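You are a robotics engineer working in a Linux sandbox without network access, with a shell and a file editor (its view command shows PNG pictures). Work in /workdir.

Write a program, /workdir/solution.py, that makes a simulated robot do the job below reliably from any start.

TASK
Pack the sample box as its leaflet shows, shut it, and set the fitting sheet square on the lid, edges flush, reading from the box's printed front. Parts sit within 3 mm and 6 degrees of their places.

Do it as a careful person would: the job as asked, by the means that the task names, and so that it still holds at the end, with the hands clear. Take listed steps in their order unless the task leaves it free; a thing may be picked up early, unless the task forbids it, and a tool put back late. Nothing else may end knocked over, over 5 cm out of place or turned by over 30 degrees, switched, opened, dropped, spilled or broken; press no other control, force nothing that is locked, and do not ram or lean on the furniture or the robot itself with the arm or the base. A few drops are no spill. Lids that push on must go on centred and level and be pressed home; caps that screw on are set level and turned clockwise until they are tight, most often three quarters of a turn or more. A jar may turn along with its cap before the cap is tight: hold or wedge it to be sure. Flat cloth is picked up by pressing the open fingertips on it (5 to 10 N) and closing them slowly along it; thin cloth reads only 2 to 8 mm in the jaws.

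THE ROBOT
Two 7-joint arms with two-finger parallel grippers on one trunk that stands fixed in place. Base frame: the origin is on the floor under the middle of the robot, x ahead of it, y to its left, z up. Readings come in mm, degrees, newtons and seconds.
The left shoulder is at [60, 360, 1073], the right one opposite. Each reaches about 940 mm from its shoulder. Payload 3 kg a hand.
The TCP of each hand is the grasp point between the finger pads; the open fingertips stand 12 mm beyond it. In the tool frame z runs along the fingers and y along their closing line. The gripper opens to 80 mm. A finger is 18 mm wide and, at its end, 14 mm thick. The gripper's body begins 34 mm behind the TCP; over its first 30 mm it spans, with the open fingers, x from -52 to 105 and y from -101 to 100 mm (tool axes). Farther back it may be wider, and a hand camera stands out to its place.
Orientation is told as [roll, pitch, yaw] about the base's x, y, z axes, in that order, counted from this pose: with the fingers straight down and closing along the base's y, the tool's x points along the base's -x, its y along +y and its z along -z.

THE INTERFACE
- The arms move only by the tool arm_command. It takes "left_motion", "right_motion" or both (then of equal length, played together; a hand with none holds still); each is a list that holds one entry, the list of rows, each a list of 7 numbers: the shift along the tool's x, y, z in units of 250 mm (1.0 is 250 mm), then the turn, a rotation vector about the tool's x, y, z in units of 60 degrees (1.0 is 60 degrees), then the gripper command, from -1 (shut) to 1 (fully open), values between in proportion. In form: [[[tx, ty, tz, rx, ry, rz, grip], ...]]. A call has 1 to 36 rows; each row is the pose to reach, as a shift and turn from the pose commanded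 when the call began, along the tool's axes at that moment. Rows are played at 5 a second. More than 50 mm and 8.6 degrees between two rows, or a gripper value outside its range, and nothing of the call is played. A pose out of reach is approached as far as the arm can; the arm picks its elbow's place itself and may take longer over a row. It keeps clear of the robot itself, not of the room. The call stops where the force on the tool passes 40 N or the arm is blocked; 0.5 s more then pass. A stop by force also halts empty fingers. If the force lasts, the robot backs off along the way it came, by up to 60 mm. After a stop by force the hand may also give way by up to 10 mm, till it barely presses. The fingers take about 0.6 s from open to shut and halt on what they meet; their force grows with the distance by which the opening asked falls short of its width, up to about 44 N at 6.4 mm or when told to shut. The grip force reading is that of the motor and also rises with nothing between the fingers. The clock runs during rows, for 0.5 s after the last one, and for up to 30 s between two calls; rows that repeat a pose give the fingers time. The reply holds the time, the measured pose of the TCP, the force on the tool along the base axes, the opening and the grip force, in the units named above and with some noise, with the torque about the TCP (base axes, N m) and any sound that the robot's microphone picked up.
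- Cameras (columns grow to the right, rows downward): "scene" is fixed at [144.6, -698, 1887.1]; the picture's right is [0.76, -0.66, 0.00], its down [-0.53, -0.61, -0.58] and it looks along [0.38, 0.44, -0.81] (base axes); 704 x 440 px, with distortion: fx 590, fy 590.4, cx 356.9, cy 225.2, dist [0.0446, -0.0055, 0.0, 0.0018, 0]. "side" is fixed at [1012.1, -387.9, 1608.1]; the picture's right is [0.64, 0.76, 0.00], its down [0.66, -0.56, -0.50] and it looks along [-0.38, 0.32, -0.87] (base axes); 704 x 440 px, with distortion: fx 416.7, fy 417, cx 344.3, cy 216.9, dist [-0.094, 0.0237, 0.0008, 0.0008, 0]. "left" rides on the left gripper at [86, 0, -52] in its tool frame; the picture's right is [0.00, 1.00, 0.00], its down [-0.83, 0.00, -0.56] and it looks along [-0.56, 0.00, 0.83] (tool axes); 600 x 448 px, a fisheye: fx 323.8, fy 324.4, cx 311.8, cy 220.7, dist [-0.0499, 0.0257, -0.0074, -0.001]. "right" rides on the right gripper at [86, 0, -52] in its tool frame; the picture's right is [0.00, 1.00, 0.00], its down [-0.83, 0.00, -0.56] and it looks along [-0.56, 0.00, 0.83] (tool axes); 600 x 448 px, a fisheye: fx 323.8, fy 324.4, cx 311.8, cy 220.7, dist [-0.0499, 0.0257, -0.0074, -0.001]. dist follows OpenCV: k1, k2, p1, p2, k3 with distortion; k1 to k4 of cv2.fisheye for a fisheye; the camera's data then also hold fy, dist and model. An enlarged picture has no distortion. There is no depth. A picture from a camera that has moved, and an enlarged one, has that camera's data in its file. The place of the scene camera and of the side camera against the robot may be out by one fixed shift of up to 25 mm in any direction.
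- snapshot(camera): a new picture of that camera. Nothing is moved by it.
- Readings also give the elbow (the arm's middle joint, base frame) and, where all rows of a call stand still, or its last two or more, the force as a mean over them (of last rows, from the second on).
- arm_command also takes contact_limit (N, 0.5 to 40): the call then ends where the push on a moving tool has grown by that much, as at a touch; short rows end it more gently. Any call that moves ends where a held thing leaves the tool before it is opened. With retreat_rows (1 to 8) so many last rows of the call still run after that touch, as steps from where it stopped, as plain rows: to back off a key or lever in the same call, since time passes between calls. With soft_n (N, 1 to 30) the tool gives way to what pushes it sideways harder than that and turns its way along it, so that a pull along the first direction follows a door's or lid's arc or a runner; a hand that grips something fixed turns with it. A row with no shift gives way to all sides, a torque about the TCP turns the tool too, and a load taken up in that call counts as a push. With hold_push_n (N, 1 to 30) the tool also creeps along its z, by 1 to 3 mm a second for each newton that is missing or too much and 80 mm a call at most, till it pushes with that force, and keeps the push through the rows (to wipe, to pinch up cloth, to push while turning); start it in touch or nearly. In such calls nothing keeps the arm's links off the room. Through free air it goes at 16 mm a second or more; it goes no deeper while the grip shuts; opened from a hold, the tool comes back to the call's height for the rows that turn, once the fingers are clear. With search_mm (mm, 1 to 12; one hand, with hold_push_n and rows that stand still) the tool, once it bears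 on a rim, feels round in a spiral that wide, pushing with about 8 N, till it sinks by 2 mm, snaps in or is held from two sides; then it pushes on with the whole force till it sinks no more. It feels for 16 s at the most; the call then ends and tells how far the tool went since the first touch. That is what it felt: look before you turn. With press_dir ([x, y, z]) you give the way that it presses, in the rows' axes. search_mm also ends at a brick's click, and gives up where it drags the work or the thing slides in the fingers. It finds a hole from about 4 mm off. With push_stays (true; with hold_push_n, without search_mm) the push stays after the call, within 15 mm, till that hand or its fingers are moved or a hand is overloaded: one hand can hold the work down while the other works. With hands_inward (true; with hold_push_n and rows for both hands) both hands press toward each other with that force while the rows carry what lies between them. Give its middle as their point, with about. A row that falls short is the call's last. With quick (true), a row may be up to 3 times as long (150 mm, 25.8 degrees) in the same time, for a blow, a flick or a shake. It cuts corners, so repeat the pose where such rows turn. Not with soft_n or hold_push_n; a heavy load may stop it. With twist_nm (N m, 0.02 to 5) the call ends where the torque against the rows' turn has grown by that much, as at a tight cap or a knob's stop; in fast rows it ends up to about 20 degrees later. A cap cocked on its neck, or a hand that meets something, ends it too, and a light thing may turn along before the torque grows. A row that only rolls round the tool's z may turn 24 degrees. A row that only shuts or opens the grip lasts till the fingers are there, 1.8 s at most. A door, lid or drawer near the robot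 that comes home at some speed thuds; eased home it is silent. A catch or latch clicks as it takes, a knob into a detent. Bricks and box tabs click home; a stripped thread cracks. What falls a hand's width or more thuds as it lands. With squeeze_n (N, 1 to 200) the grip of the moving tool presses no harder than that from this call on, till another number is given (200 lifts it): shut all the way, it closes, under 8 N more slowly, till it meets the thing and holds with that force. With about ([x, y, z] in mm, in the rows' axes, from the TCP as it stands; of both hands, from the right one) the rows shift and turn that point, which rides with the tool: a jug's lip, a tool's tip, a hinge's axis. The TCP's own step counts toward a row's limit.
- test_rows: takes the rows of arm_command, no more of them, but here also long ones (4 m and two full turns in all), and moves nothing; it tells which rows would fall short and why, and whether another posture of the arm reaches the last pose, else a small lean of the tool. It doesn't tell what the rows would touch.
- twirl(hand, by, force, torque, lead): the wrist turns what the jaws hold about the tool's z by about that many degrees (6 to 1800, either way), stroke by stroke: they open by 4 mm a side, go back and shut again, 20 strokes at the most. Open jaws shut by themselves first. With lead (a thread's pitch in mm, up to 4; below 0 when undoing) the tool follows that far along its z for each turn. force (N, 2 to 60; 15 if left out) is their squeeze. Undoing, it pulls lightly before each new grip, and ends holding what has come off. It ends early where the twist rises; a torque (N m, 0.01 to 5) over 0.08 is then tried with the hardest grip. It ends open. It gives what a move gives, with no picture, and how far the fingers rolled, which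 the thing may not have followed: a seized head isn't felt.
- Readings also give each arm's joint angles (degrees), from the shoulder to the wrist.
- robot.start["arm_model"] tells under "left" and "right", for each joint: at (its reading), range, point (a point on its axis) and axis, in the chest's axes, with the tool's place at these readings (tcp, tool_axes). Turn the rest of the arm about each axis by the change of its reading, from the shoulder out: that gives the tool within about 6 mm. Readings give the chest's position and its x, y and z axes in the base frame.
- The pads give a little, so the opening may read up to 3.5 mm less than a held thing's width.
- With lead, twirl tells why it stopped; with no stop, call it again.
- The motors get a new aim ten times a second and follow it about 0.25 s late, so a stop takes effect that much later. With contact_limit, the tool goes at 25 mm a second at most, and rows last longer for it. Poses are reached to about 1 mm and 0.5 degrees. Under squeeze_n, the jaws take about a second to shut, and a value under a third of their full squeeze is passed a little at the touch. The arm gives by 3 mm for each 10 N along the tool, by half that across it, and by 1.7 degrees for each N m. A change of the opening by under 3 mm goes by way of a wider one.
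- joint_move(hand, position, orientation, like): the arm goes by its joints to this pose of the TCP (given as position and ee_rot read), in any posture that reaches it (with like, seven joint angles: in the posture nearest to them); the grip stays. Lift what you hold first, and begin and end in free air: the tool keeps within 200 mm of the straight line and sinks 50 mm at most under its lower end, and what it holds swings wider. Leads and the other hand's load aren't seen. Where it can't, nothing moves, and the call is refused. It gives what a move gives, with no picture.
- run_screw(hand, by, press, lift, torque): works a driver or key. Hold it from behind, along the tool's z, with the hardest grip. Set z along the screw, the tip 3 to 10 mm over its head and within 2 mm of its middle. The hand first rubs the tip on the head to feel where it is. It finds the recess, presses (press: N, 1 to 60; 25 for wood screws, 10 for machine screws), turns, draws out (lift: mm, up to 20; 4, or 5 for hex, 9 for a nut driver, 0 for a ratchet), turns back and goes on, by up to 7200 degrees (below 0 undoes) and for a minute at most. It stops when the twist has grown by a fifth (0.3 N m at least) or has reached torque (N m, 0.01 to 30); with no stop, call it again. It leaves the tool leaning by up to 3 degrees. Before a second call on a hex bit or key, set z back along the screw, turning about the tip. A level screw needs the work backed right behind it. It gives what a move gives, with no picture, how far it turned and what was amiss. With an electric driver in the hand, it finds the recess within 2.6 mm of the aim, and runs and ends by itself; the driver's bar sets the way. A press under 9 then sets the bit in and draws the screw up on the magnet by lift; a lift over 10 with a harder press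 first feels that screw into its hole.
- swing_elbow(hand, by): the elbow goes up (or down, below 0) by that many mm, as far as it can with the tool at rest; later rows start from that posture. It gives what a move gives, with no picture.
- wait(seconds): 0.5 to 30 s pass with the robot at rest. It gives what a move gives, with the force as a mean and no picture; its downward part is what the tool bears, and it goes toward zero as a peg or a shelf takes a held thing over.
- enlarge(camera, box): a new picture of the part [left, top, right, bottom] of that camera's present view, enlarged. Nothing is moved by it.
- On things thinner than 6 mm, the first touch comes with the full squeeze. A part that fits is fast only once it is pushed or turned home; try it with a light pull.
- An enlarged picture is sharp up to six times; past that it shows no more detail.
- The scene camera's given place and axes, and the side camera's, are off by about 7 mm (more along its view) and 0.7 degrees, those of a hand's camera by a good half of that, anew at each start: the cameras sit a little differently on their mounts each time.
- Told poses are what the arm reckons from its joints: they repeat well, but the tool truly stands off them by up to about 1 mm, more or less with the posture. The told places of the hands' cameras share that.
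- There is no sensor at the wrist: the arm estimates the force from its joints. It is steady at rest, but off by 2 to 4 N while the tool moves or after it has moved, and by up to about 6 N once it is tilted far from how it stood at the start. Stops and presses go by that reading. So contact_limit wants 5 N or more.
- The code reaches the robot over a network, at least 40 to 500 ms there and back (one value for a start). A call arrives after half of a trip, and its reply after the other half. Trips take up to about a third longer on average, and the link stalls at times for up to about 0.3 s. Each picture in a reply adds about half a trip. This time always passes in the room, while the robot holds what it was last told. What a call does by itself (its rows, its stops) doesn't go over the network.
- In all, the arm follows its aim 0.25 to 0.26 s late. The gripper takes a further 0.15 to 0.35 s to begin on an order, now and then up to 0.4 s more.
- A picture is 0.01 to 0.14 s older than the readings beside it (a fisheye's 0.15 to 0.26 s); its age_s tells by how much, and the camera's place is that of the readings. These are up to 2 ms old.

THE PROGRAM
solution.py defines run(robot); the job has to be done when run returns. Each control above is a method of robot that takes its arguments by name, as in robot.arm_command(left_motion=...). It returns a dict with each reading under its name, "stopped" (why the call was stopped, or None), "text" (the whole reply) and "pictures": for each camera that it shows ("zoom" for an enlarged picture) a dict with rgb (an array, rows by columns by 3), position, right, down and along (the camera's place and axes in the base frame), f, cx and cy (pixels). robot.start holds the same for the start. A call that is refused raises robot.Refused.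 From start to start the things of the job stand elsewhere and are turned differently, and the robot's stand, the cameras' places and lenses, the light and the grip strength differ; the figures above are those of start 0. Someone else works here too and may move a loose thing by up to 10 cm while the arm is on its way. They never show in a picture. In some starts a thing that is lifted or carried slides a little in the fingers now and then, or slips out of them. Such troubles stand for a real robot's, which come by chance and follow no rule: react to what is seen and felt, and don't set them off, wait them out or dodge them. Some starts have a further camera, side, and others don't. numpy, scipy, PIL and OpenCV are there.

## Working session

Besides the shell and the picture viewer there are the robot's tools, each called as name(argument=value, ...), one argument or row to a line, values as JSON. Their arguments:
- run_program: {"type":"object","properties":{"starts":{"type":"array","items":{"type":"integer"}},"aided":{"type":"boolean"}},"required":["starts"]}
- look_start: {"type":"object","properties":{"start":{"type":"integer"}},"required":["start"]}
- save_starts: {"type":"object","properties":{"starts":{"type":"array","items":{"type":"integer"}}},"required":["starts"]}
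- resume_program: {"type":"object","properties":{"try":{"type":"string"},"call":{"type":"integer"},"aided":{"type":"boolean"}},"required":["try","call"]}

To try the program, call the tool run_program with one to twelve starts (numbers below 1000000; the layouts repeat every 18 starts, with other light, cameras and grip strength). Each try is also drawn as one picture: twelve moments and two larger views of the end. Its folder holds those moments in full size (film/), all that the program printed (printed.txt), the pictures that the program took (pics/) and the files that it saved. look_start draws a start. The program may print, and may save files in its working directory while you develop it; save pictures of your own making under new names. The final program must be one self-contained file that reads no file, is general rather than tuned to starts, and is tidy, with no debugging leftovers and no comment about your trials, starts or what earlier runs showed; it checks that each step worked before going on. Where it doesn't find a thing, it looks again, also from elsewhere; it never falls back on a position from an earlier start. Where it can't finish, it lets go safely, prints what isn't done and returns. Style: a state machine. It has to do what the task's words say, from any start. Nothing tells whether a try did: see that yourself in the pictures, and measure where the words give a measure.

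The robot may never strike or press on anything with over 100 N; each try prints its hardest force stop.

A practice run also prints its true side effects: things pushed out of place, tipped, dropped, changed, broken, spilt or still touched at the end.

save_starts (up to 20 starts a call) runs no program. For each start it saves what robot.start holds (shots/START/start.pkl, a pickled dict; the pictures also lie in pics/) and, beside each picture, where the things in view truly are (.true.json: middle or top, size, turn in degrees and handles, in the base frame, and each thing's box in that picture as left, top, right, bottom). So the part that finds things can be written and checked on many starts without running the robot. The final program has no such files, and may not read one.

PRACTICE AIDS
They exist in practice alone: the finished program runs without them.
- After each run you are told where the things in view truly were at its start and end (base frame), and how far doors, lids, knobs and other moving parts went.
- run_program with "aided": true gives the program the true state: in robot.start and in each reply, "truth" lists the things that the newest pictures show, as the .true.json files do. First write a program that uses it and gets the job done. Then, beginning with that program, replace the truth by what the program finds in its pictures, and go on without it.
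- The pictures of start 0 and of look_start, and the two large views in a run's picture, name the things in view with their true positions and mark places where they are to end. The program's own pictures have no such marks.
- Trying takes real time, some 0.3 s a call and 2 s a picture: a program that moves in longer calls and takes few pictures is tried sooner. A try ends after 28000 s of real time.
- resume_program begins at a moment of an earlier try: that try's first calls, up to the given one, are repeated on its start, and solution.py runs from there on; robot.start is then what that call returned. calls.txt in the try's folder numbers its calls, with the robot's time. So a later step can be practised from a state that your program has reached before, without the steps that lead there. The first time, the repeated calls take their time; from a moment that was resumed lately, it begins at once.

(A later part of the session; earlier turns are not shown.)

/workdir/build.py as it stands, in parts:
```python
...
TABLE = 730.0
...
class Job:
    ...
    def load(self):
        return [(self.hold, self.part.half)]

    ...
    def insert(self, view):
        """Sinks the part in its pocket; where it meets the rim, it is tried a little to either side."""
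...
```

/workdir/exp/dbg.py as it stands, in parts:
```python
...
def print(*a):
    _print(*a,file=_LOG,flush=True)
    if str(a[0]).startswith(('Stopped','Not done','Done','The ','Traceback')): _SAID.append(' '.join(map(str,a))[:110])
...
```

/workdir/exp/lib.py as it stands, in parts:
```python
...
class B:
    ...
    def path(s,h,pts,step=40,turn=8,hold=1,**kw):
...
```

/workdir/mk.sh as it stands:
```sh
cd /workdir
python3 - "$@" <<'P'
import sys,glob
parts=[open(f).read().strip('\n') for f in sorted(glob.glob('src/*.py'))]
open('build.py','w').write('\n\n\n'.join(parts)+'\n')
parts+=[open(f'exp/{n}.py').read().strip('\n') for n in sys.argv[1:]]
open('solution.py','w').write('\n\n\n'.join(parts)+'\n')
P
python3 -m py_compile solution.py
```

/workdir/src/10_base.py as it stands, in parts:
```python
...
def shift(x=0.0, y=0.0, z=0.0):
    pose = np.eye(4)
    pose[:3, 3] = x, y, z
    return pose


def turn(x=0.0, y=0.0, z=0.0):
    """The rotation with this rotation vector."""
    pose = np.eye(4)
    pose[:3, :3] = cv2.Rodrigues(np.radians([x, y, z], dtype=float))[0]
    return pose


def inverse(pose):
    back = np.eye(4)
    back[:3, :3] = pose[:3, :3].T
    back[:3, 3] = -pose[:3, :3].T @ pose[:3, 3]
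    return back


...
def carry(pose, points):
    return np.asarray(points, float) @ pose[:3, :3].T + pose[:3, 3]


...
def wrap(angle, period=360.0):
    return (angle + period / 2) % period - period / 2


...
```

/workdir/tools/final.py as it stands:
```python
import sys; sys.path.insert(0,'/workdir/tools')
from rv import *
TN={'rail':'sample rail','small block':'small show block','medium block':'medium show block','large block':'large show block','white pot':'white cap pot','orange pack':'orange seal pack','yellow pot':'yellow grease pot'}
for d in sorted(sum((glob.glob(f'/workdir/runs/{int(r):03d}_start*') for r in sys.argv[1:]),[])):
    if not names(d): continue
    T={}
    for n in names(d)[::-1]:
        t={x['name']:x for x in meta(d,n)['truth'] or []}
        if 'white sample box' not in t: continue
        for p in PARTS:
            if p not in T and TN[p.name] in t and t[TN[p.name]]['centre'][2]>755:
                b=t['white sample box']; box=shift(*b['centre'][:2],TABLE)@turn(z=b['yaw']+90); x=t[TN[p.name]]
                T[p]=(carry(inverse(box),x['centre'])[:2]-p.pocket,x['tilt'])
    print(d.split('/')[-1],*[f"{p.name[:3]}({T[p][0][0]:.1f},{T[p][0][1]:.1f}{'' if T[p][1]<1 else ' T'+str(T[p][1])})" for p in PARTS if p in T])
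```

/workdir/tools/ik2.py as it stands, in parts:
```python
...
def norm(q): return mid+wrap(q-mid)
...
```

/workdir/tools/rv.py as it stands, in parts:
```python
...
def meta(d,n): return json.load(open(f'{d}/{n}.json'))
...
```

run_program(
  starts=[54,56,57,60,62,64],
  aided=true,
)

```text
start 54: the program ran to its end; ended at 92 s after 49 calls; force stops 0; side effects: none; picture: runs/044_start54/film.png
truly, at the start (base frame, mm): white sample box middle [624.0, -48.0, 759.0], turned -92.0 degrees; sample rail middle [833.0, -325.0, 740.0], turned 9.0 degrees; large show block middle [724.0, -248.0, 743.0], turned -82.0 degrees; medium show block middle [773.0, -163.0, 741.0], turned -173.0 degrees; small show block middle [485.0, -372.0, 740.0], turned 119.0 degrees; yellow grease pot middle [659.0, -205.0, 744.0], turned -100.0 degrees; white cap pot middle [721.0, -343.0, 743.0], turned -163.0 degrees; orange seal pack middle [568.0, -279.0, 742.0], turned -103.0 degrees; fitting sheet middle [582.0, 154.0, 765.0], turned 1.0 degrees; sheet rest middle [582.0, 154.0, 747.0], turned -83.0 degrees; sample box lid middle [770.0, -53.0, 827.0], turned to 150.0 degrees (shut 0.0, open 150.0); blue camera head middle [572.0, -438.0, 779.0], turned -90.0 degrees; green magnet head middle [634.0, -438.0, 781.0], turned -90.0 degrees; red probe head middle [696.0, -438.0, 775.0], turned -90.0 degrees; tool block middle [665.0, -438.0, 763.0], turned -90.0 degrees; dock post middle [645.0, -528.0, 775.0], turned -94.0 degrees
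truly, at the end (base frame, mm): white sample box middle [628.0, -48.0, 759.0], turned -92.0 degrees; sample rail middle [675.0, -50.0, 764.0], turned 88.0 degrees; large show block middle [724.0, -248.0, 743.0], turned -82.0 degrees; medium show block middle [773.0, -163.0, 741.0], turned -173.0 degrees; small show block middle [485.0, -372.0, 740.0], turned 119.0 degrees; yellow grease pot middle [659.0, -205.0, 744.0], turned -100.0 degrees; white cap pot middle [721.0, -343.0, 743.0], turned -163.0 degrees; orange seal pack middle [568.0, -279.0, 742.0], turned -103.0 degrees; fitting sheet middle [582.0, 154.0, 765.0], turned 1.0 degrees; blue camera head middle [572.0, -438.0, 779.0], turned -90.0 degrees; green magnet head middle [634.0, -438.0, 781.0], turned -90.0 degrees; red probe head middle [696.0, -438.0, 775.0], turned -90.0 degrees; dock post middle [645.0, -528.0, 775.0], turned -94.0 degrees; tool block middle [665.0, -438.0, 763.0], turned -90.0 degrees
truly, parts that move: sample box lid turns from 0 (shut) to 150 (open) degrees: 150 at the start, 150 to 150 on the way, 150 at the end
Not done: pack the small block, pack the medium block, pack the large block, pack the white pot, pack the oran

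start 56: the program ran to its end; ended at 107 s after 48 calls; force stops 0; side effects: none; picture: runs/044_start56/film.png
truly, at the start (base frame, mm): white sample box middle [643.0, -9.0, 759.0], turned -98.0 degrees; sample rail middle [800.0, -215.0, 740.0], turned -48.0 degrees; large show block middle [669.0, -236.0, 743.0], turned -90.0 degrees; medium show block middle [574.0, -249.0, 741.0], turned 75.0 degrees; small show block middle [673.0, -314.0, 740.0], turned -111.0 degrees; yellow grease pot middle [486.0, 22.0, 744.0], turned 130.0 degrees; white cap pot middle [467.0, -138.0, 743.0], turned -177.0 degrees; orange seal pack middle [563.0, -176.0, 742.0], turned -110.0 degrees; fitting sheet middle [708.0, 239.0, 765.0], turned -26.0 degrees; sheet rest middle [708.0, 239.0, 747.0], turned -110.0 degrees; blue camera head middle [572.0, -388.0, 779.0], turned -90.0 degrees; green magnet head middle [634.0, -388.0, 781.0], turned -90.0 degrees; sample box lid middle [788.0, -28.0, 827.0], turned to 150.0 degrees (shut 0.0, open 150.0); red probe head middle [696.0, -388.0, 775.0], turned -90.0 degrees; tool block middle [665.0, -388.0, 763.0], turned -90.0 degrees; dock post middle [645.0, -478.0, 775.0], turned -94.0 degrees
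truly, at the end (base frame, mm): white sample box middle [644.0, -9.0, 759.0], turned -97.0 degrees; sample rail middle [688.0, -15.0, 764.0], turned -97.0 degrees; large show block middle [669.0, -236.0, 743.0], turned -90.0 degrees; medium show block middle [574.0, -249.0, 741.0], turned 75.0 degrees; small show block middle [673.0, -314.0, 740.0], turned -111.0 degrees; yellow grease pot middle [486.0, 22.0, 744.0], turned 130.0 degrees; white cap pot middle [467.0, -138.0, 743.0], turned -177.0 degrees; orange seal pack middle [563.0, -176.0, 742.0], turned -110.0 degrees; fitting sheet middle [708.0, 239.0, 765.0], turned -26.0 degrees; blue camera head middle [572.0, -388.0, 779.0], turned -90.0 degrees; green magnet head middle [634.0, -388.0, 781.0], turned -90.0 degrees; dock post middle [645.0, -478.0, 775.0], turned -94.0 degrees; red probe head middle [696.0, -388.0, 775.0], turned -90.0 degrees; tool block middle [665.0, -388.0, 763.0], turned -90.0 degrees
truly, parts that move: sample box lid turns from 0 (shut) to 150 (open) degrees: 150 at the start, 150 to 150 on the way, 150 at the end
Not done: pack the small block, pack the medium block, pack the large block, pack the white pot, pack the oran

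start 57: the program ran to its end; ended at 204 s after 85 calls; force stops 0; side effects: none; picture: runs/044_start57/film.png
truly, at the start (base frame, mm): white sample box middle [579.0, -33.0, 759.0], turned -92.0 degrees; sample rail middle [772.0, -231.0, 740.0], turned -19.0 degrees; large show block middle [655.0, -207.0, 743.0], turned -68.0 degrees; medium show block middle [628.0, -340.0, 741.0], turned 100.0 degrees; small show block middle [767.0, 10.0, 740.0], turned 89.0 degrees; yellow grease pot middle [482.0, -233.0, 744.0], turned -100.0 degrees; white cap pot middle [507.0, -377.0, 743.0], turned 55.0 degrees; orange seal pack middle [557.0, -210.0, 742.0], turned -161.0 degrees; fitting sheet middle [750.0, 175.0, 765.0], turned -3.0 degrees; blue camera head middle [572.0, -438.0, 779.0], turned -90.0 degrees; green magnet head middle [634.0, -438.0, 781.0], turned -90.0 degrees; sheet rest middle [750.0, 175.0, 747.0], turned -87.0 degrees; sample box lid middle [725.0, -38.0, 827.0], turned to 150.0 degrees (shut 0.0, open 150.0); red probe head middle [696.0, -438.0, 775.0], turned -90.0 degrees; tool block middle [665.0, -438.0, 763.0], turned -90.0 degrees; dock post middle [645.0, -528.0, 775.0], turned -94.0 degrees
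truly, at the end (base frame, mm): white sample box middle [581.0, -33.0, 759.0], turned -91.0 degrees; sample rail middle [628.0, -35.0, 764.0], turned -91.0 degrees; large show block middle [655.0, -207.0, 743.0], turned -68.0 degrees; medium show block middle [628.0, -340.0, 741.0], turned 100.0 degrees; small show block middle [767.0, 10.0, 740.0], turned 89.0 degrees; yellow grease pot middle [482.0, -233.0, 744.0], turned -100.0 degrees; white cap pot middle [507.0, -377.0, 743.0], turned 55.0 degrees; orange seal pack middle [557.0, -210.0, 742.0], turned -161.0 degrees; fitting sheet middle [750.0, 175.0, 765.0], turned -3.0 degrees; blue camera head middle [572.0, -438.0, 779.0], turned -90.0 degrees; green magnet head middle [634.0, -438.0, 781.0], turned -90.0 degrees; red probe head middle [696.0, -438.0, 775.0], turned -90.0 degrees; dock post middle [645.0, -528.0, 775.0], turned -94.0 degrees; tool block middle [665.0, -438.0, 763.0], turned -90.0 degrees
truly, parts that move: sample box lid turns from 0 (shut) to 150 (open) degrees: 150 at the start, 150 to 150 on the way, 150 at the end
The rail slipped out of the fingers. | Not done: pack the small block, pack the medium block, pack the large block, pack the white pot, pack the oran

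start 60: the program ran to its end; ended at 89 s after 49 calls; force stops 0; side effects: none; picture: runs/044_start60/film.png
truly, at the start (base frame, mm): white sample box middle [621.0, -54.0, 759.0], turned -91.0 degrees; sample rail middle [830.0, -331.0, 740.0], turned -44.0 degrees; large show block middle [637.0, -219.0, 743.0], turned 55.0 degrees; medium show block middle [777.0, -99.0, 741.0], turned -148.0 degrees; small show block middle [680.0, -318.0, 740.0], turned -113.0 degrees; yellow grease pot middle [484.0, -215.0, 744.0], turned 28.0 degrees; white cap pot middle [487.0, -339.0, 743.0], turned 72.0 degrees; orange seal pack middle [484.0, -138.0, 742.0], turned -115.0 degrees; fitting sheet middle [600.0, 154.0, 765.0], turned 1.0 degrees; sheet rest middle [600.0, 154.0, 747.0], turned -83.0 degrees; blue camera head middle [572.0, -438.0, 779.0], turned -90.0 degrees; sample box lid middle [767.0, -55.0, 827.0], turned to 150.0 degrees (shut 0.0, open 150.0); green magnet head middle [634.0, -438.0, 781.0], turned -90.0 degrees; red probe head middle [696.0, -438.0, 775.0], turned -90.0 degrees; tool block middle [665.0, -438.0, 763.0], turned -90.0 degrees; dock post middle [645.0, -528.0, 775.0], turned -94.0 degrees
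truly, at the end (base frame, mm): white sample box middle [625.0, -53.0, 759.0], turned -91.0 degrees; sample rail middle [671.0, -54.0, 764.0], turned -90.0 degrees; large show block middle [637.0, -219.0, 743.0], turned 55.0 degrees; medium show block middle [777.0, -99.0, 741.0], turned -148.0 degrees; small show block middle [680.0, -318.0, 740.0], turned -113.0 degrees; yellow grease pot middle [484.0, -215.0, 744.0], turned 28.0 degrees; white cap pot middle [487.0, -339.0, 743.0], turned 72.0 degrees; orange seal pack middle [484.0, -138.0, 742.0], turned -115.0 degrees; fitting sheet middle [600.0, 154.0, 765.0], turned 1.0 degrees; blue camera head middle [572.0, -438.0, 779.0], turned -90.0 degrees; green magnet head middle [634.0, -438.0, 781.0], turned -90.0 degrees; red probe head middle [696.0, -438.0, 775.0], turned -90.0 degrees; dock post middle [645.0, -528.0, 775.0], turned -94.0 degrees; tool block middle [665.0, -438.0, 763.0], turned -90.0 degrees
truly, parts that move: sample box lid turns from 0 (shut) to 150 (open) degrees: 150 at the start, 150 to 150 on the way, 150 at the end
Not done: pack the small block, pack the medium block, pack the large block, pack the white pot, pack the oran

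start 62: the program ran to its end; ended at 154 s after 65 calls; force stops 0; side effects: none; picture: runs/044_start62/film.png
truly, at the start (base frame, mm): white sample box middle [621.0, -32.0, 759.0], turned -83.0 degrees; sample rail middle [794.0, -274.0, 740.0], turned 100.0 degrees; large show block middle [716.0, -212.0, 743.0], turned -67.0 degrees; medium show block middle [510.0, -344.0, 741.0], turned 4.0 degrees; small show block middle [621.0, -208.0, 740.0], turned 87.0 degrees; yellow grease pot middle [496.0, -194.0, 744.0], turned -152.0 degrees; white cap pot middle [637.0, -328.0, 743.0], turned 80.0 degrees; orange seal pack middle [569.0, -259.0, 742.0], turned 96.0 degrees; fitting sheet middle [659.0, 192.0, 765.0], turned 5.0 degrees; blue camera head middle [572.0, -438.0, 779.0], turned -90.0 degrees; green magnet head middle [634.0, -438.0, 781.0], turned -90.0 degrees; red probe head middle [696.0, -438.0, 775.0], turned -90.0 degrees; sheet rest middle [659.0, 192.0, 747.0], turned -79.0 degrees; tool block middle [665.0, -438.0, 763.0], turned -90.0 degrees; sample box lid middle [766.0, -13.0, 827.0], turned to 150.0 degrees (shut 0.0, open 150.0); dock post middle [645.0, -528.0, 775.0], turned -94.0 degrees
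truly, at the end (base frame, mm): white sample box middle [625.0, -32.0, 759.0], turned -82.0 degrees; sample rail middle [671.0, -25.0, 764.0], turned 97.0 degrees; large show block middle [716.0, -212.0, 743.0], turned -67.0 degrees; medium show block middle [510.0, -344.0, 741.0], turned 4.0 degrees; small show block middle [621.0, -208.0, 740.0], turned 87.0 degrees; yellow grease pot middle [496.0, -194.0, 744.0], turned -152.0 degrees; white cap pot middle [637.0, -328.0, 743.0], turned 80.0 degrees; orange seal pack middle [569.0, -259.0, 742.0], turned 96.0 degrees; fitting sheet middle [659.0, 192.0, 765.0], turned 5.0 degrees; blue camera head middle [572.0, -438.0, 779.0], turned -90.0 degrees; green magnet head middle [634.0, -438.0, 781.0], turned -90.0 degrees; red probe head middle [696.0, -438.0, 775.0], turned -90.0 degrees; dock post middle [645.0, -528.0, 775.0], turned -94.0 degrees; tool block middle [665.0, -438.0, 763.0], turned -90.0 degrees
truly, parts that move: sample box lid turns from 0 (shut) to 150 (open) degrees: 150 at the start, 150 to 150 on the way, 150 at the end
Not done: pack the small block, pack the medium block, pack the large block, pack the white pot, pack the oran

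start 64: the program ran to its end; ended at 114 s after 59 calls; force stops 0; side effects: none; picture: runs/044_start64/film.png
truly, at the start (base frame, mm): white sample box middle [596.0, -53.0, 759.0], turned -79.0 degrees; sample rail middle [791.0, -312.0, 740.0], turned -91.0 degrees; large show block middle [691.0, -271.0, 743.0], turned -142.0 degrees; medium show block middle [866.0, -290.0, 741.0], turned -96.0 degrees; small show block middle [597.0, -349.0, 740.0], turned 125.0 degrees; yellow grease pot middle [477.0, -316.0, 744.0], turned -56.0 degrees; white cap pot middle [744.0, -357.0, 743.0], turned -140.0 degrees; orange seal pack middle [585.0, -265.0, 742.0], turned -101.0 degrees; fitting sheet middle [615.0, 190.0, 765.0], turned -17.0 degrees; blue camera head middle [572.0, -438.0, 779.0], turned -90.0 degrees; green magnet head middle [634.0, -438.0, 781.0], turned -90.0 degrees; sheet rest middle [615.0, 190.0, 747.0], turned -101.0 degrees; sample box lid middle [739.0, -25.0, 827.0], turned to 150.0 degrees (shut 0.0, open 150.0); red probe head middle [696.0, -438.0, 775.0], turned -90.0 degrees; tool block middle [665.0, -438.0, 763.0], turned -90.0 degrees; dock post middle [645.0, -528.0, 775.0], turned -94.0 degrees
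truly, at the end (base frame, mm): white sample box middle [598.0, -52.0, 759.0], turned -79.0 degrees; sample rail middle [643.0, -43.0, 764.0], turned 101.0 degrees; large show block middle [691.0, -271.0, 743.0], turned -142.0 degrees; medium show block middle [866.0, -290.0, 741.0], turned -96.0 degrees; small show block middle [597.0, -349.0, 740.0], turned 125.0 degrees; yellow grease pot middle [477.0, -316.0, 744.0], turned -56.0 degrees; white cap pot middle [744.0, -357.0, 743.0], turned -140.0 degrees; orange seal pack middle [585.0, -265.0, 742.0], turned -101.0 degrees; fitting sheet middle [615.0, 190.0, 765.0], turned -17.0 degrees; blue camera head middle [572.0, -438.0, 779.0], turned -90.0 degrees; green magnet head middle [634.0, -438.0, 781.0], turned -90.0 degrees; red probe head middle [696.0, -438.0, 775.0], turned -90.0 degrees; dock post middle [645.0, -528.0, 775.0], turned -94.0 degrees; tool block middle [665.0, -438.0, 763.0], turned -90.0 degrees
truly, parts that move: sample box lid turns from 0 (shut) to 150 (open) degrees: 150 at the start, 150 to 150 on the way, 150 at the end
Not done: pack the small block, pack the medium block, pack the large block, pack the white pot, pack the oran
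```

```bash
cd /workdir && for s in 54 56 57 60 62 64; do echo == $s; grep -B2 -A30 "Packed the rail" runs/044_start$s/log.txt | cut -c1-130 | grep -v "Not done\|no box"; done
```

```text
== 54
   v047 pocket True [-0.58 -1.51 -0.05] [-0.01  0.04 -0.15]
   TRUE rail [ 1.04 -0.36] 0 0.0 box [628.0, -48.0] -92.0
Packed the rail.
#47 t=87 centre_rail 
calls 49 time 92.0 cpu 14
== 56
   v046 pocket True [-0.22  1.19 -0.12] [-0.07  0.03  0.17]
   TRUE rail [-1.6  -0.59] 0 0.0 box [644.0, -9.0] -97.0
Packed the rail.
#46 t=100 centre_rail 
calls 48 time 106.5 cpu 14
== 57
   v073 pocket True [-0.38  1.61 -0.09] [-0.07  0.    0.6 ]
   TRUE rail [-1.97 -1.23] 0 0.0 box [581.0, -33.0] -91.0
Packed the rail.
#73 t=180 centre_rail 
   v083 pocket True [-0.38 -0.28  0.03] [ 0.02 -0.    0.16]
   TRUE rail [ 1.03 -1.18] 0 0.0 box [581.0, -33.0] -91.0
#83 t=198 centre_rail 
calls 85 time 203.5 cpu 55
== 60
   v047 pocket True [-0.78 -0.43 -0.03] [ 0.02 -0.01  0.37]
   TRUE rail [ 0.01 -0.2 ] 0 1.0 box [625.0, -53.0] -91.0
Packed the rail.
#47 t=84 centre_rail 
calls 49 time 89.4 cpu 14
== 62
   v063 pocket True [ 0.87 -0.36 -0.08] [-0.04  0.06 -0.41]
   TRUE rail [0.53 0.53] 0 -1.0 box [625.0, -32.0] -82.0
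Packed the rail.
#63 t=149 centre_rail 
calls 65 time 154.2 cpu 56
== 64
   v047 pocket True [ 0.21  1.66 -0.08] [-0.06 -0.01  0.01]
   TRUE rail [-2.26 -0.35] 0 0.0 box [598.0, -52.0] -79.0
Packed the rail.
#47 t=92 centre_rail 
   v057 pocket True [-0.11  0.52  0.01] [ 0.03 -0.01 -0.21]
   TRUE rail [-0.11  0.25] 0 0.0 box [598.0, -52.0] -79.0
#57 t=109 centre_rail 
calls 59 time 114.2 cpu 15
```

```bash
cd /workdir && sh mk.sh dbg && cp -r src /tmp/src_c11b
```

```text
(no output)
```

run_program(
  starts=[72,73,74,75,76,77,78,79,80],
  aided=true,
)

```text
start 72: the program ran to its end; ended at 615 s after 340 calls; force stops 0; side effects: none; picture: runs/045_start72/film.png
truly, at the start (base frame, mm): white sample box middle [624.0, -48.0, 759.0], turned -92.0 degrees; sample rail middle [833.0, -325.0, 740.0], turned 9.0 degrees; large show block middle [724.0, -248.0, 743.0], turned -82.0 degrees; medium show block middle [773.0, -163.0, 741.0], turned -173.0 degrees; small show block middle [485.0, -372.0, 740.0], turned 119.0 degrees; yellow grease pot middle [659.0, -205.0, 744.0], turned -100.0 degrees; white cap pot middle [721.0, -343.0, 743.0], turned -163.0 degrees; orange seal pack middle [568.0, -279.0, 742.0], turned -103.0 degrees; fitting sheet middle [582.0, 154.0, 765.0], turned 1.0 degrees; sheet rest middle [582.0, 154.0, 747.0], turned -83.0 degrees; blue camera head middle [572.0, -438.0, 779.0], turned -90.0 degrees; green magnet head middle [634.0, -438.0, 781.0], turned -90.0 degrees; sample box lid middle [770.0, -53.0, 827.0], turned to 150.0 degrees (shut 0.0, open 150.0); red probe head middle [696.0, -438.0, 775.0], turned -90.0 degrees; tool block middle [665.0, -438.0, 763.0], turned -90.0 degrees; dock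 post middle [645.0, -528.0, 775.0], turned -94.0 degrees
truly, at the end (base frame, mm): white sample box middle [631.0, -54.0, 759.0], turned -93.0 degrees; sample rail middle [679.0, -56.0, 764.0], turned 86.0 degrees; large show block middle [633.0, 3.0, 767.0], turned -93.0 degrees; medium show block middle [629.0, -66.0, 765.0], turned 87.0 degrees; small show block middle [626.0, -127.0, 764.0], turned -93.0 degrees; yellow grease pot middle [587.0, 11.0, 768.0], turned -14.0 degrees; white cap pot middle [580.0, -113.0, 767.0], turned 97.0 degrees; orange seal pack middle [582.0, -51.0, 766.0], turned 87.0 degrees; fitting sheet middle [631.0, -55.0, 791.0], turned -94.0 degrees; blue camera head middle [572.0, -438.0, 779.0], turned -90.0 degrees; green magnet head middle [634.0, -438.0, 781.0], turned -90.0 degrees; red probe head middle [696.0, -438.0, 775.0], turned -90.0 degrees; dock post middle [645.0, -528.0, 775.0], turned -94.0 degrees; tool block middle [665.0, -438.0, 763.0], turned -90.0 degrees
truly, parts that move: sample box lid turns from 0 (shut) to 150 (open) degrees: 150 at the start, -0 to 150 on the way, -0 at the end
The medium block slipped out of the fingers. | Done.

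start 73: the program ran to its end; ended at 649 s after 347 calls; force stops 0; side effects: none; picture: runs/045_start73/film.png
truly, at the start (base frame, mm): white sample box middle [684.0, 89.0, 759.0], turned -100.0 degrees; sample rail middle [829.0, -166.0, 740.0], turned 175.0 degrees; large show block middle [767.0, -83.0, 743.0], turned 97.0 degrees; medium show block middle [537.0, -218.0, 741.0], turned -39.0 degrees; small show block middle [673.0, -137.0, 740.0], turned 61.0 degrees; yellow grease pot middle [536.0, -56.0, 744.0], turned 30.0 degrees; white cap pot middle [843.0, -217.0, 743.0], turned 149.0 degrees; orange seal pack middle [620.0, -106.0, 742.0], turned -91.0 degrees; fitting sheet middle [708.0, 332.0, 765.0], turned 11.0 degrees; blue camera head middle [622.0, -288.0, 779.0], turned -90.0 degrees; green magnet head middle [684.0, -288.0, 781.0], turned -90.0 degrees; red probe head middle [746.0, -288.0, 775.0], turned -90.0 degrees; dock post middle [695.0, -378.0, 775.0], turned -94.0 degrees; tool block middle [715.0, -288.0, 763.0], turned -90.0 degrees; sheet rest middle [708.0, 332.0, 747.0], turned -73.0 degrees; yellow nozzle head middle [808.0, -288.0, 776.0], turned -90.0 degrees
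truly, at the end (base frame, mm): white sample box middle [686.0, 88.0, 759.0], turned -100.0 degrees; sample rail middle [731.0, 80.0, 764.0], turned -101.0 degrees; large show block middle [696.0, 144.0, 767.0], turned 80.0 degrees; medium show block middle [683.0, 75.0, 765.0], turned 80.0 degrees; small show block middle [673.0, 17.0, 764.0], turned 80.0 degrees; yellow grease pot middle [651.0, 157.0, 768.0], turned -60.0 degrees; white cap pot middle [629.0, 35.0, 767.0], turned -151.0 degrees; orange seal pack middle [637.0, 96.0, 766.0], turned 80.0 degrees; fitting sheet middle [687.0, 87.0, 791.0], turned -100.0 degrees; blue camera head middle [622.0, -288.0, 779.0], turned -90.0 degrees; green magnet head middle [684.0, -288.0, 781.0], turned -90.0 degrees; dock post middle [695.0, -378.0, 775.0], turned -94.0 degrees; dock beam middle [610.0, -598.0, 747.0], turned -90.0 degrees
truly, parts that move: sample box lid turns from 0 (shut) to 150 (open) degrees: 150 at the start, -0 to 150 on the way, -0 at the end
Done.

start 74: the program ran to its end; ended at 488 s after 299 calls; force stops 0; side effects: none; picture: runs/045_start74/film.png
truly, at the start (base frame, mm): white sample box middle [643.0, -8.0, 759.0], turned -98.0 degrees; sample rail middle [800.0, -215.0, 740.0], turned -48.0 degrees; large show block middle [669.0, -236.0, 743.0], turned -90.0 degrees; medium show block middle [574.0, -249.0, 741.0], turned 75.0 degrees; small show block middle [673.0, -314.0, 740.0], turned -111.0 degrees; yellow grease pot middle [486.0, 23.0, 744.0], turned 130.0 degrees; white cap pot middle [467.0, -138.0, 743.0], turned -177.0 degrees; orange seal pack middle [563.0, -176.0, 742.0], turned -110.0 degrees; fitting sheet middle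 [708.0, 239.0, 765.0], turned -26.0 degrees; blue camera head middle [572.0, -388.0, 779.0], turned -90.0 degrees; green magnet head middle [634.0, -388.0, 781.0], turned -90.0 degrees; red probe head middle [696.0, -388.0, 775.0], turned -90.0 degrees; tool block middle [665.0, -388.0, 763.0], turned -90.0 degrees; sheet rest middle [708.0, 239.0, 747.0], turned -110.0 degrees; sample box lid middle [788.0, -28.0, 827.0], turned to 150.0 degrees (shut 0.0, open 150.0); dock post middle [645.0, -478.0, 775.0], turned -94.0 degrees
truly, at the end (base frame, mm): white sample box middle [646.0, -9.0, 759.0], turned -98.0 degrees; sample rail middle [692.0, -16.0, 764.0], turned -98.0 degrees; large show block middle [654.0, 48.0, 767.0], turned -97.0 degrees; medium show block middle [645.0, -22.0, 765.0], turned 82.0 degrees; small show block middle [637.0, -80.0, 764.0], turned 82.0 degrees; yellow grease pot middle [607.0, 58.0, 768.0], turned -140.0 degrees; white cap pot middle [591.0, -64.0, 767.0], turned -72.0 degrees; orange seal pack middle [598.0, -3.0, 766.0], turned 82.0 degrees; fitting sheet middle [647.0, -10.0, 791.0], turned -97.0 degrees; blue camera head middle [572.0, -388.0, 779.0], turned -90.0 degrees; green magnet head middle [634.0, -388.0, 781.0], turned -90.0 degrees; dock post middle [645.0, -478.0, 775.0], turned -94.0 degrees; red probe head middle [696.0, -388.0, 775.0], turned -90.0 degrees; tool block middle [665.0, -388.0, 763.0], turned -90.0 degrees
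truly, parts that move: sample box lid turns from 0 (shut) to 150 (open) degrees: 150 at the start, -0 to 150 on the way, -0 at the end
Done.

start 75: the program ran to its end; ended at 654 s after 329 calls; force stops 0; side effects: none; picture: runs/045_start75/film.png
truly, at the start (base frame, mm): white sample box middle [579.0, -33.0, 759.0], turned -92.0 degrees; sample rail middle [772.0, -231.0, 740.0], turned -19.0 degrees; large show block middle [655.0, -207.0, 743.0], turned -68.0 degrees; medium show block middle [628.0, -340.0, 741.0], turned 100.0 degrees; small show block middle [767.0, 10.0, 740.0], turned 89.0 degrees; yellow grease pot middle [482.0, -233.0, 744.0], turned -100.0 degrees; white cap pot middle [507.0, -377.0, 743.0], turned 55.0 degrees; orange seal pack middle [557.0, -210.0, 742.0], turned -161.0 degrees; fitting sheet middle [750.0, 175.0, 765.0], turned -3.0 degrees; blue camera head middle [572.0, -438.0, 779.0], turned -90.0 degrees; green magnet head middle [634.0, -438.0, 781.0], turned -90.0 degrees; red probe head middle [696.0, -438.0, 775.0], turned -90.0 degrees; tool block middle [665.0, -438.0, 763.0], turned -90.0 degrees; yellow nozzle head middle [758.0, -438.0, 776.0], turned -90.0 degrees; dock post middle [645.0, -528.0, 775.0], turned -94.0 degrees; sample box lid middle [725.0, -38.0, 827.0], turned to 150.0 degrees (shut 0.0, open 150.0)
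truly, at the end (base frame, mm): white sample box middle [583.0, -35.0, 759.0], turned -92.0 degrees; sample rail middle [631.0, -36.0, 764.0], turned 88.0 degrees; large show block middle [585.0, 22.0, 767.0], turned -92.0 degrees; medium show block middle [583.0, -48.0, 765.0], turned -92.0 degrees; yellow grease pot middle [538.0, 28.0, 768.0], turned 19.0 degrees; white cap pot middle [532.0, -95.0, 767.0], turned -126.0 degrees; orange seal pack middle [534.0, -33.0, 766.0], turned -92.0 degrees; fitting sheet middle [584.0, -36.0, 791.0], turned -92.0 degrees; blue camera head middle [572.0, -438.0, 779.0], turned -90.0 degrees; green magnet head middle [634.0, -438.0, 781.0], turned -90.0 degrees; red probe head middle [696.0, -438.0, 775.0], turned -90.0 degrees; dock post middle [645.0, -528.0, 775.0], turned -94.0 degrees; tool block middle [665.0, -438.0, 763.0], turned -90.0 degrees
truly, parts that move: sample box lid turns from 0 (shut) to 150 (open) degrees: 150 at the start, -0 to 150 on the way, -0 at the end
Done.

start 76: the program ran to its end; ended at 609 s after 319 calls; force stops 0; side effects: none; picture: runs/045_start76/film.png
truly, at the start (base frame, mm): white sample box middle [585.0, -50.0, 759.0], turned -93.0 degrees; sample rail middle [812.0, -141.0, 740.0], turned -111.0 degrees; large show block middle [708.0, -214.0, 743.0], turned -62.0 degrees; medium show block middle [492.0, -217.0, 741.0], turned 134.0 degrees; small show block middle [809.0, -305.0, 740.0], turned -28.0 degrees; yellow grease pot middle [652.0, -363.0, 744.0], turned 39.0 degrees; white cap pot middle [657.0, -304.0, 743.0], turned -178.0 degrees; orange seal pack middle [563.0, -263.0, 742.0], turned -98.0 degrees; fitting sheet middle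 [660.0, 163.0, 765.0], turned 5.0 degrees; blue camera head middle [572.0, -438.0, 779.0], turned -90.0 degrees; green magnet head middle [634.0, -438.0, 781.0], turned -90.0 degrees; red probe head middle [696.0, -438.0, 775.0], turned -90.0 degrees; tool block middle [665.0, -438.0, 763.0], turned -90.0 degrees; sample box lid middle [731.0, -56.0, 827.0], turned to 150.0 degrees (shut 0.0, open 150.0); sheet rest middle [660.0, 163.0, 747.0], turned -79.0 degrees; yellow nozzle head middle [758.0, -438.0, 776.0], turned -90.0 degrees
truly, at the end (base frame, mm): white sample box middle [586.0, -55.0, 759.0], turned -95.0 degrees; sample rail middle [632.0, -59.0, 764.0], turned -95.0 degrees; large show block middle [591.0, 2.0, 767.0], turned -94.0 degrees; medium show block middle [585.0, -68.0, 765.0], turned 85.0 degrees; small show block middle [581.0, -127.0, 764.0], turned 86.0 degrees; white cap pot middle [534.0, -113.0, 767.0], turned -61.0 degrees; orange seal pack middle [538.0, -52.0, 766.0], turned 85.0 degrees; fitting sheet middle [587.0, -56.0, 791.0], turned -94.0 degrees; blue camera head middle [572.0, -438.0, 779.0], turned -90.0 degrees; green magnet head middle [634.0, -438.0, 781.0], turned -90.0 degrees; red probe head middle [696.0, -438.0, 775.0], turned -90.0 degrees; dock post middle [645.0, -528.0, 775.0], turned -94.0 degrees; tool block middle [665.0, -438.0, 763.0], turned -90.0 degrees
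truly, parts that move: sample box lid turns from 0 (shut) to 150 (open) degrees: 150 at the start, -0 to 150 on the way, -0 at the end
Done.

start 77: the program ran to its end; ended at 598 s after 369 calls; force stops 0; side effects: none; picture: runs/045_start77/film.png
truly, at the start (base frame, mm): white sample box middle [594.0, -115.0, 759.0], turned -87.0 degrees; sample rail middle [746.0, -264.0, 740.0], turned -101.0 degrees; large show block middle [523.0, -403.0, 743.0], turned 91.0 degrees; medium show block middle [656.0, -305.0, 741.0], turned -19.0 degrees; small show block middle [835.0, -162.0, 740.0], turned -90.0 degrees; yellow grease pot middle [839.0, -401.0, 744.0], turned 160.0 degrees; white cap pot middle [513.0, -329.0, 743.0], turned 43.0 degrees; orange seal pack middle [586.0, -296.0, 742.0], turned -74.0 degrees; fitting sheet middle [617.0, 108.0, 765.0], turned -5.0 degrees; blue camera head middle [572.0, -488.0, 779.0], turned -90.0 degrees; green magnet head middle [634.0, -488.0, 781.0], turned -90.0 degrees; red probe head middle [696.0, -488.0, 775.0], turned -90.0 degrees; tool block middle [665.0, -488.0, 763.0], turned -90.0 degrees; sheet rest middle [617.0, 108.0, 747.0], turned -89.0 degrees; dock post middle [645.0, -578.0, 775.0], turned -94.0 degrees; yellow nozzle head middle [758.0, -488.0, 776.0], turned -90.0 degrees
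truly, at the end (base frame, mm): white sample box middle [597.0, -117.0, 759.0], turned -88.0 degrees; sample rail middle [644.0, -116.0, 764.0], turned -89.0 degrees; large show block middle [596.0, -59.0, 767.0], turned -88.0 degrees; medium show block middle [598.0, -130.0, 765.0], turned 91.0 degrees; small show block middle [600.0, -188.0, 764.0], turned -89.0 degrees; yellow grease pot middle [548.0, -56.0, 768.0], turned -36.0 degrees; white cap pot middle [551.0, -179.0, 767.0], turned 176.0 degrees; orange seal pack middle [549.0, -118.0, 766.0], turned 92.0 degrees; fitting sheet middle [598.0, -118.0, 791.0], turned -89.0 degrees; blue camera head middle [572.0, -488.0, 779.0], turned -90.0 degrees; green magnet head middle [634.0, -488.0, 781.0], turned -90.0 degrees; red probe head middle [696.0, -488.0, 775.0], turned -90.0 degrees; tool block middle [665.0, -488.0, 763.0], turned -90.0 degrees; green block pack middle [585.0, 586.0, 748.0], turned -4.0 degrees; dock post middle [645.0, -578.0, 775.0], turned -94.0 degrees
truly, parts that move: sample box lid turns from 0 (shut) to 150 (open) degrees: 150 at the start, -0 to 150 on the way, -0 at the end
Done.

start 78: the program ran to its end; ended at 751 s after 414 calls; force stops 0; side effects: none; picture: runs/045_start78/film.png
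truly, at the start (base frame, mm): white sample box middle [621.0, -54.0, 759.0], turned -91.0 degrees; sample rail middle [830.0, -331.0, 740.0], turned -44.0 degrees; large show block middle [637.0, -219.0, 743.0], turned 55.0 degrees; medium show block middle [777.0, -99.0, 741.0], turned -148.0 degrees; small show block middle [680.0, -318.0, 740.0], turned -113.0 degrees; yellow grease pot middle [484.0, -215.0, 744.0], turned 28.0 degrees; white cap pot middle [487.0, -339.0, 743.0], turned 72.0 degrees; orange seal pack middle [484.0, -138.0, 742.0], turned -115.0 degrees; fitting sheet middle [600.0, 154.0, 765.0], turned 1.0 degrees; sheet rest middle [600.0, 154.0, 747.0], turned -83.0 degrees; blue camera head middle [572.0, -438.0, 779.0], turned -90.0 degrees; green magnet head middle [634.0, -438.0, 781.0], turned -90.0 degrees; sample box lid middle [767.0, -55.0, 827.0], turned to 150.0 degrees (shut 0.0, open 150.0); tool block middle [665.0, -438.0, 763.0], turned -90.0 degrees; red probe head middle [696.0, -438.0, 775.0], turned -90.0 degrees; dock post middle [645.0, -528.0, 775.0], turned -94.0 degrees
truly, at the end (base frame, mm): white sample box middle [625.0, -54.0, 759.0], turned -90.0 degrees; sample rail middle [671.0, -54.0, 764.0], turned -90.0 degrees; small show block middle [625.0, -126.0, 764.0], turned -91.0 degrees; yellow grease pot middle [577.0, 9.0, 768.0], turned 149.0 degrees; white cap pot middle [577.0, -116.0, 767.0], turned 168.0 degrees; orange seal pack middle [577.0, -54.0, 766.0], turned 89.0 degrees; fitting sheet middle [625.0, -56.0, 791.0], turned -90.0 degrees; blue camera head middle [572.0, -438.0, 779.0], turned -90.0 degrees; green magnet head middle [634.0, -438.0, 781.0], turned -90.0 degrees; red probe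 head middle [696.0, -438.0, 775.0], turned -90.0 degrees; dock post middle [645.0, -528.0, 775.0], turned -94.0 degrees; tool block middle [665.0, -438.0, 763.0], turned -90.0 degrees
truly, parts that move: sample box lid turns from 0 (shut) to 150 (open) degrees: 150 at the start, -0 to 150 on the way, -0 at the end
The rail slipped out of the fingers. | Done.

start 79: the program ran to its end; ended at 689 s after 348 calls; force stops 0; side effects: none; picture: runs/045_start79/film.png
truly, at the start (base frame, mm): white sample box middle [576.0, -79.0, 759.0], turned -88.0 degrees; sample rail middle [842.0, -341.0, 740.0], turned -137.0 degrees; large show block middle [758.0, -136.0, 743.0], turned 132.0 degrees; medium show block middle [497.0, -338.0, 741.0], turned 147.0 degrees; small show block middle [730.0, -273.0, 740.0], turned -91.0 degrees; yellow grease pot middle [647.0, -291.0, 744.0], turned 23.0 degrees; white cap pot middle [570.0, -375.0, 743.0], turned 40.0 degrees; orange seal pack middle [524.0, -247.0, 742.0], turned 21.0 degrees; fitting sheet middle [726.0, 159.0, 765.0], turned -6.0 degrees; blue camera head middle [572.0, -438.0, 779.0], turned -90.0 degrees; sample box lid middle [722.0, -73.0, 827.0], turned to 150.0 degrees (shut 0.0, open 150.0); green magnet head middle [634.0, -438.0, 781.0], turned -90.0 degrees; sheet rest middle [726.0, 159.0, 747.0], turned -90.0 degrees; red probe head middle [696.0, -438.0, 775.0], turned -90.0 degrees; tool block middle [665.0, -438.0, 763.0], turned -90.0 degrees; dock post middle [645.0, -528.0, 775.0], turned -94.0 degrees
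truly, at the end (base frame, mm): white sample box middle [578.0, -79.0, 759.0], turned -89.0 degrees; sample rail middle [624.0, -79.0, 764.0], turned -89.0 degrees; large show block middle [577.0, -22.0, 767.0], turned 91.0 degrees; medium show block middle [578.0, -92.0, 765.0], turned -89.0 degrees; small show block middle [580.0, -151.0, 764.0], turned -89.0 degrees; yellow grease pot middle [530.0, -18.0, 768.0], turned 150.0 degrees; white cap pot middle [532.0, -141.0, 767.0], turned -51.0 degrees; orange seal pack middle [529.0, -80.0, 766.0], turned 91.0 degrees; fitting sheet middle [579.0, -80.0, 791.0], turned -89.0 degrees; blue camera head middle [572.0, -438.0, 779.0], turned -90.0 degrees; green magnet head middle [634.0, -438.0, 781.0], turned -90.0 degrees; red probe head middle [696.0, -438.0, 775.0], turned -90.0 degrees; dock post middle [645.0, -528.0, 775.0], turned -94.0 degrees; tool block middle [665.0, -438.0, 763.0], turned -90.0 degrees
truly, parts that move: sample box lid turns from 0 (shut) to 150 (open) degrees: 150 at the start, -0 to 150 on the way, -0 at the end
The small block slipped out of the fingers. | Done.

start 80: the program ran to its end; ended at 446 s after 273 calls; force stops 0; side effects: none; picture: runs/045_start80/film.png
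truly, at the start (base frame, mm): white sample box middle [621.0, -32.0, 759.0], turned -83.0 degrees; sample rail middle [794.0, -274.0, 740.0], turned 100.0 degrees; large show block middle [716.0, -212.0, 743.0], turned -67.0 degrees; medium show block middle [510.0, -344.0, 741.0], turned 4.0 degrees; small show block middle [621.0, -208.0, 740.0], turned 87.0 degrees; yellow grease pot middle [496.0, -194.0, 744.0], turned -152.0 degrees; white cap pot middle [637.0, -328.0, 743.0], turned 80.0 degrees; orange seal pack middle [569.0, -259.0, 742.0], turned 96.0 degrees; fitting sheet middle [659.0, 192.0, 765.0], turned 5.0 degrees; green magnet head middle [634.0, -438.0, 781.0], turned -90.0 degrees; blue camera head middle [572.0, -438.0, 779.0], turned -90.0 degrees; red probe head middle [696.0, -438.0, 775.0], turned -90.0 degrees; sample box lid middle [766.0, -13.0, 827.0], turned to 150.0 degrees (shut 0.0, open 150.0); tool block middle [665.0, -438.0, 763.0], turned -90.0 degrees; yellow nozzle head middle [758.0, -438.0, 776.0], turned -90.0 degrees; sheet rest middle [659.0, 192.0, 747.0], turned -79.0 degrees
truly, at the end (base frame, mm): white sample box middle [628.0, -36.0, 759.0], turned -84.0 degrees; sample rail middle [676.0, -30.0, 764.0], turned 95.0 degrees; large show block middle [622.0, 21.0, 767.0], turned -84.0 degrees; medium show block middle [629.0, -49.0, 765.0], turned -84.0 degrees; small show block middle [635.0, -109.0, 764.0], turned 96.0 degrees; yellow grease pot middle [575.0, 21.0, 768.0], turned -33.0 degrees; white cap pot middle [587.0, -102.0, 767.0], turned -27.0 degrees; orange seal pack middle [580.0, -41.0, 766.0], turned -84.0 degrees; fitting sheet middle [628.0, -38.0, 791.0], turned -84.0 degrees; blue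 camera head middle [572.0, -438.0, 779.0], turned -90.0 degrees; green magnet head middle [634.0, -438.0, 781.0], turned -90.0 degrees; red probe head middle [696.0, -438.0, 775.0], turned -90.0 degrees; dock post middle [645.0, -528.0, 775.0], turned -94.0 degrees; tool block middle [665.0, -438.0, 763.0], turned -90.0 degrees
truly, parts that move: sample box lid turns from 0 (shut) to 150 (open) degrees: 150 at the start, -0 to 150 on the way, -0 at the end
Done.
```

```bash
cd /workdir && cat > tools/t_bias.py <<'E'
import sys; sys.path.insert(0,'/workdir/tools')
from rv import *
import re
R=[]
for d in sorted(sum((glob.glob(f'/workdir/runs/{int(r):03d}_start*') for r in sys.argv[1:]),[])):
    L=[l for l in open(d+'/log.txt') if re.match(r'\s+v\d+ sheet \[',l)]
    for l in L:
        n=l.split()[0]; m=meta(d,n); t={x['name']:x for x in m['truth']}
        if 'white sample box' not in t or 'fitting sheet' not in t or m['lid']: continue
        b,s=t['white sample box'],t['fitting sheet']
        if abs(s['centre'][2]-791)>2: continue
        box=shift(*b['centre'][:2],TABLE)@turn(z=b['yaw']+90)
        cam=carry(inverse(box),m['position'])
        if np.linalg.norm(cam-[-150,185,260])>30: continue
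        tr=carry(inverse(box),s['centre'])[:2]
        v=[float(x) for x in re.findall(r'-?\d+\.?\d*',l.split('sheet')[1])]
        me=np.array([v[1],-v[0]])
        if np.abs(me).max()<8: R.append([*(tr-me),wrap(s['yaw']-b['yaw'])-v[5], v[2],s['centre'][2]])
R=np.array(R); print(len(R),R.mean(0),R.std(0))
E
python3 tools/t_bias.py 38 41 45; python3 tools/t_bias.py 45; python3 tools/final.py 45; python3 - <<'E'
import json,glob
t=json.load(open(glob.glob('/workdir/shots/0/pics/*left.true.json')[0]))
for x in (t if isinstance(t,list) else t.get('things',t)):
    if 'sheet' in x['name'] or 'box' in x['name']: print(x)
E
```

```text
80 [  0.23  -0.56  -0.02   0.18 791.  ] [0.42 0.43 0.39 0.28 0.  ]
24 [  0.35  -0.54  -0.1    0.2  791.  ] [0.39 0.37 0.52 0.23 0.  ]
045_start72 rai(2.0,0.5) sma(-1.2,-1.2) med(-1.4,0.9) lar(-1.0,-1.0) whi(-0.8,0.4) ora(-0.1,0.4) yel(-0.3,0.6)
045_start73 rai(-0.3,-0.1) sma(-0.5,-0.2) med(-0.7,-0.3) lar(0.1,-1.1) whi(0.1,-0.1) ora(-0.6,-0.6) yel(0.6,-0.1)
045_start74 rai(0.5,-0.5) sma(1.0,0.4) med(0.8,-0.0) lar(-0.0,-0.4) whi(0.2,-0.1) ora(0.6,-0.7) yel(-0.9,-1.1)
045_start75 rai(2.0,0.7) sma(-1.5,-0.1) med(0.5,0.0) lar(0.0,-1.0) whi(-1.9,0.3) ora(-0.0,0.3) yel(-0.2,-0.6)
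045_start76 rai(0.2,0.0) sma(1.3,-0.2) med(0.1,-0.0) lar(0.0,-0.8) whi(0.3,-0.3) ora(0.9,-1.2) yel(-0.5,-0.9)
045_start77 rai(1.0,-0.6) sma(0.5,0.9) med(0.5,-0.0) lar(1.0,-0.0) whi(-1.1,1.6) ora(1.0,0.7) yel(0.2,0.7)
045_start78 rai(0.0,0.0) sma(0.0,0.0) med(0.0,-1.0) lar(0.0,0.0) whi(-1.0,0.0) ora(1.0,0.0) yel(-1.0,1.0)
045_start79 rai(-0.0,-0.8) sma(0.7,-0.0) med(-0.2,0.0) lar(-0.0,-1.0) whi(-0.1,0.8) ora(-0.0,-0.1) yel(0.1,-0.2)
045_start80 rai(2.4,0.9) sma(-0.7,-1.3) med(-0.4,-0.0) lar(-0.0,-0.7) whi(-0.7,0.6) ora(0.7,0.0) yel(0.2,0.2)
{'name': 'white sample box', 'centre': [624.0, -48.0, 759.0], 'size': [214.0, 152.0, 58.0], 'yaw': -92.0, 'tilt': 0, 'foot_top_z': [730.0, 788.0], 'box': [136, 159, 327, 295]}
{'name': 'fitting sheet', 'centre': [582.0, 154.0, 765.0], 'size': [210.0, 148.0, 1.0], 'yaw': 1.0, 'tilt': 0, 'foot_top_z': [765.0, 766.0], 'box': [339, 110, 485, 275]}
{'name': 'sheet rest', 'centre': [582.0, 154.0, 747.0], 'size': [85.0, 145.0, 35.0], 'yaw': -83.0, 'tilt': 0, 'foot_top_z': [730.0, 765.0]}
{'name': 'sample box lid', 'centre': [770.0, -53.0, 827.0], 'handles': [[830.0, -55.0, 862.0]], 'moves': 'turns', 'axis': [0.03, 1.0, 0.0], 'pivot': [700.0, -50.0, 788.0], 'now': 150.0, 'shut_open': [0.0, 150.0], 'box': [164, 285, 320, 395]}
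```

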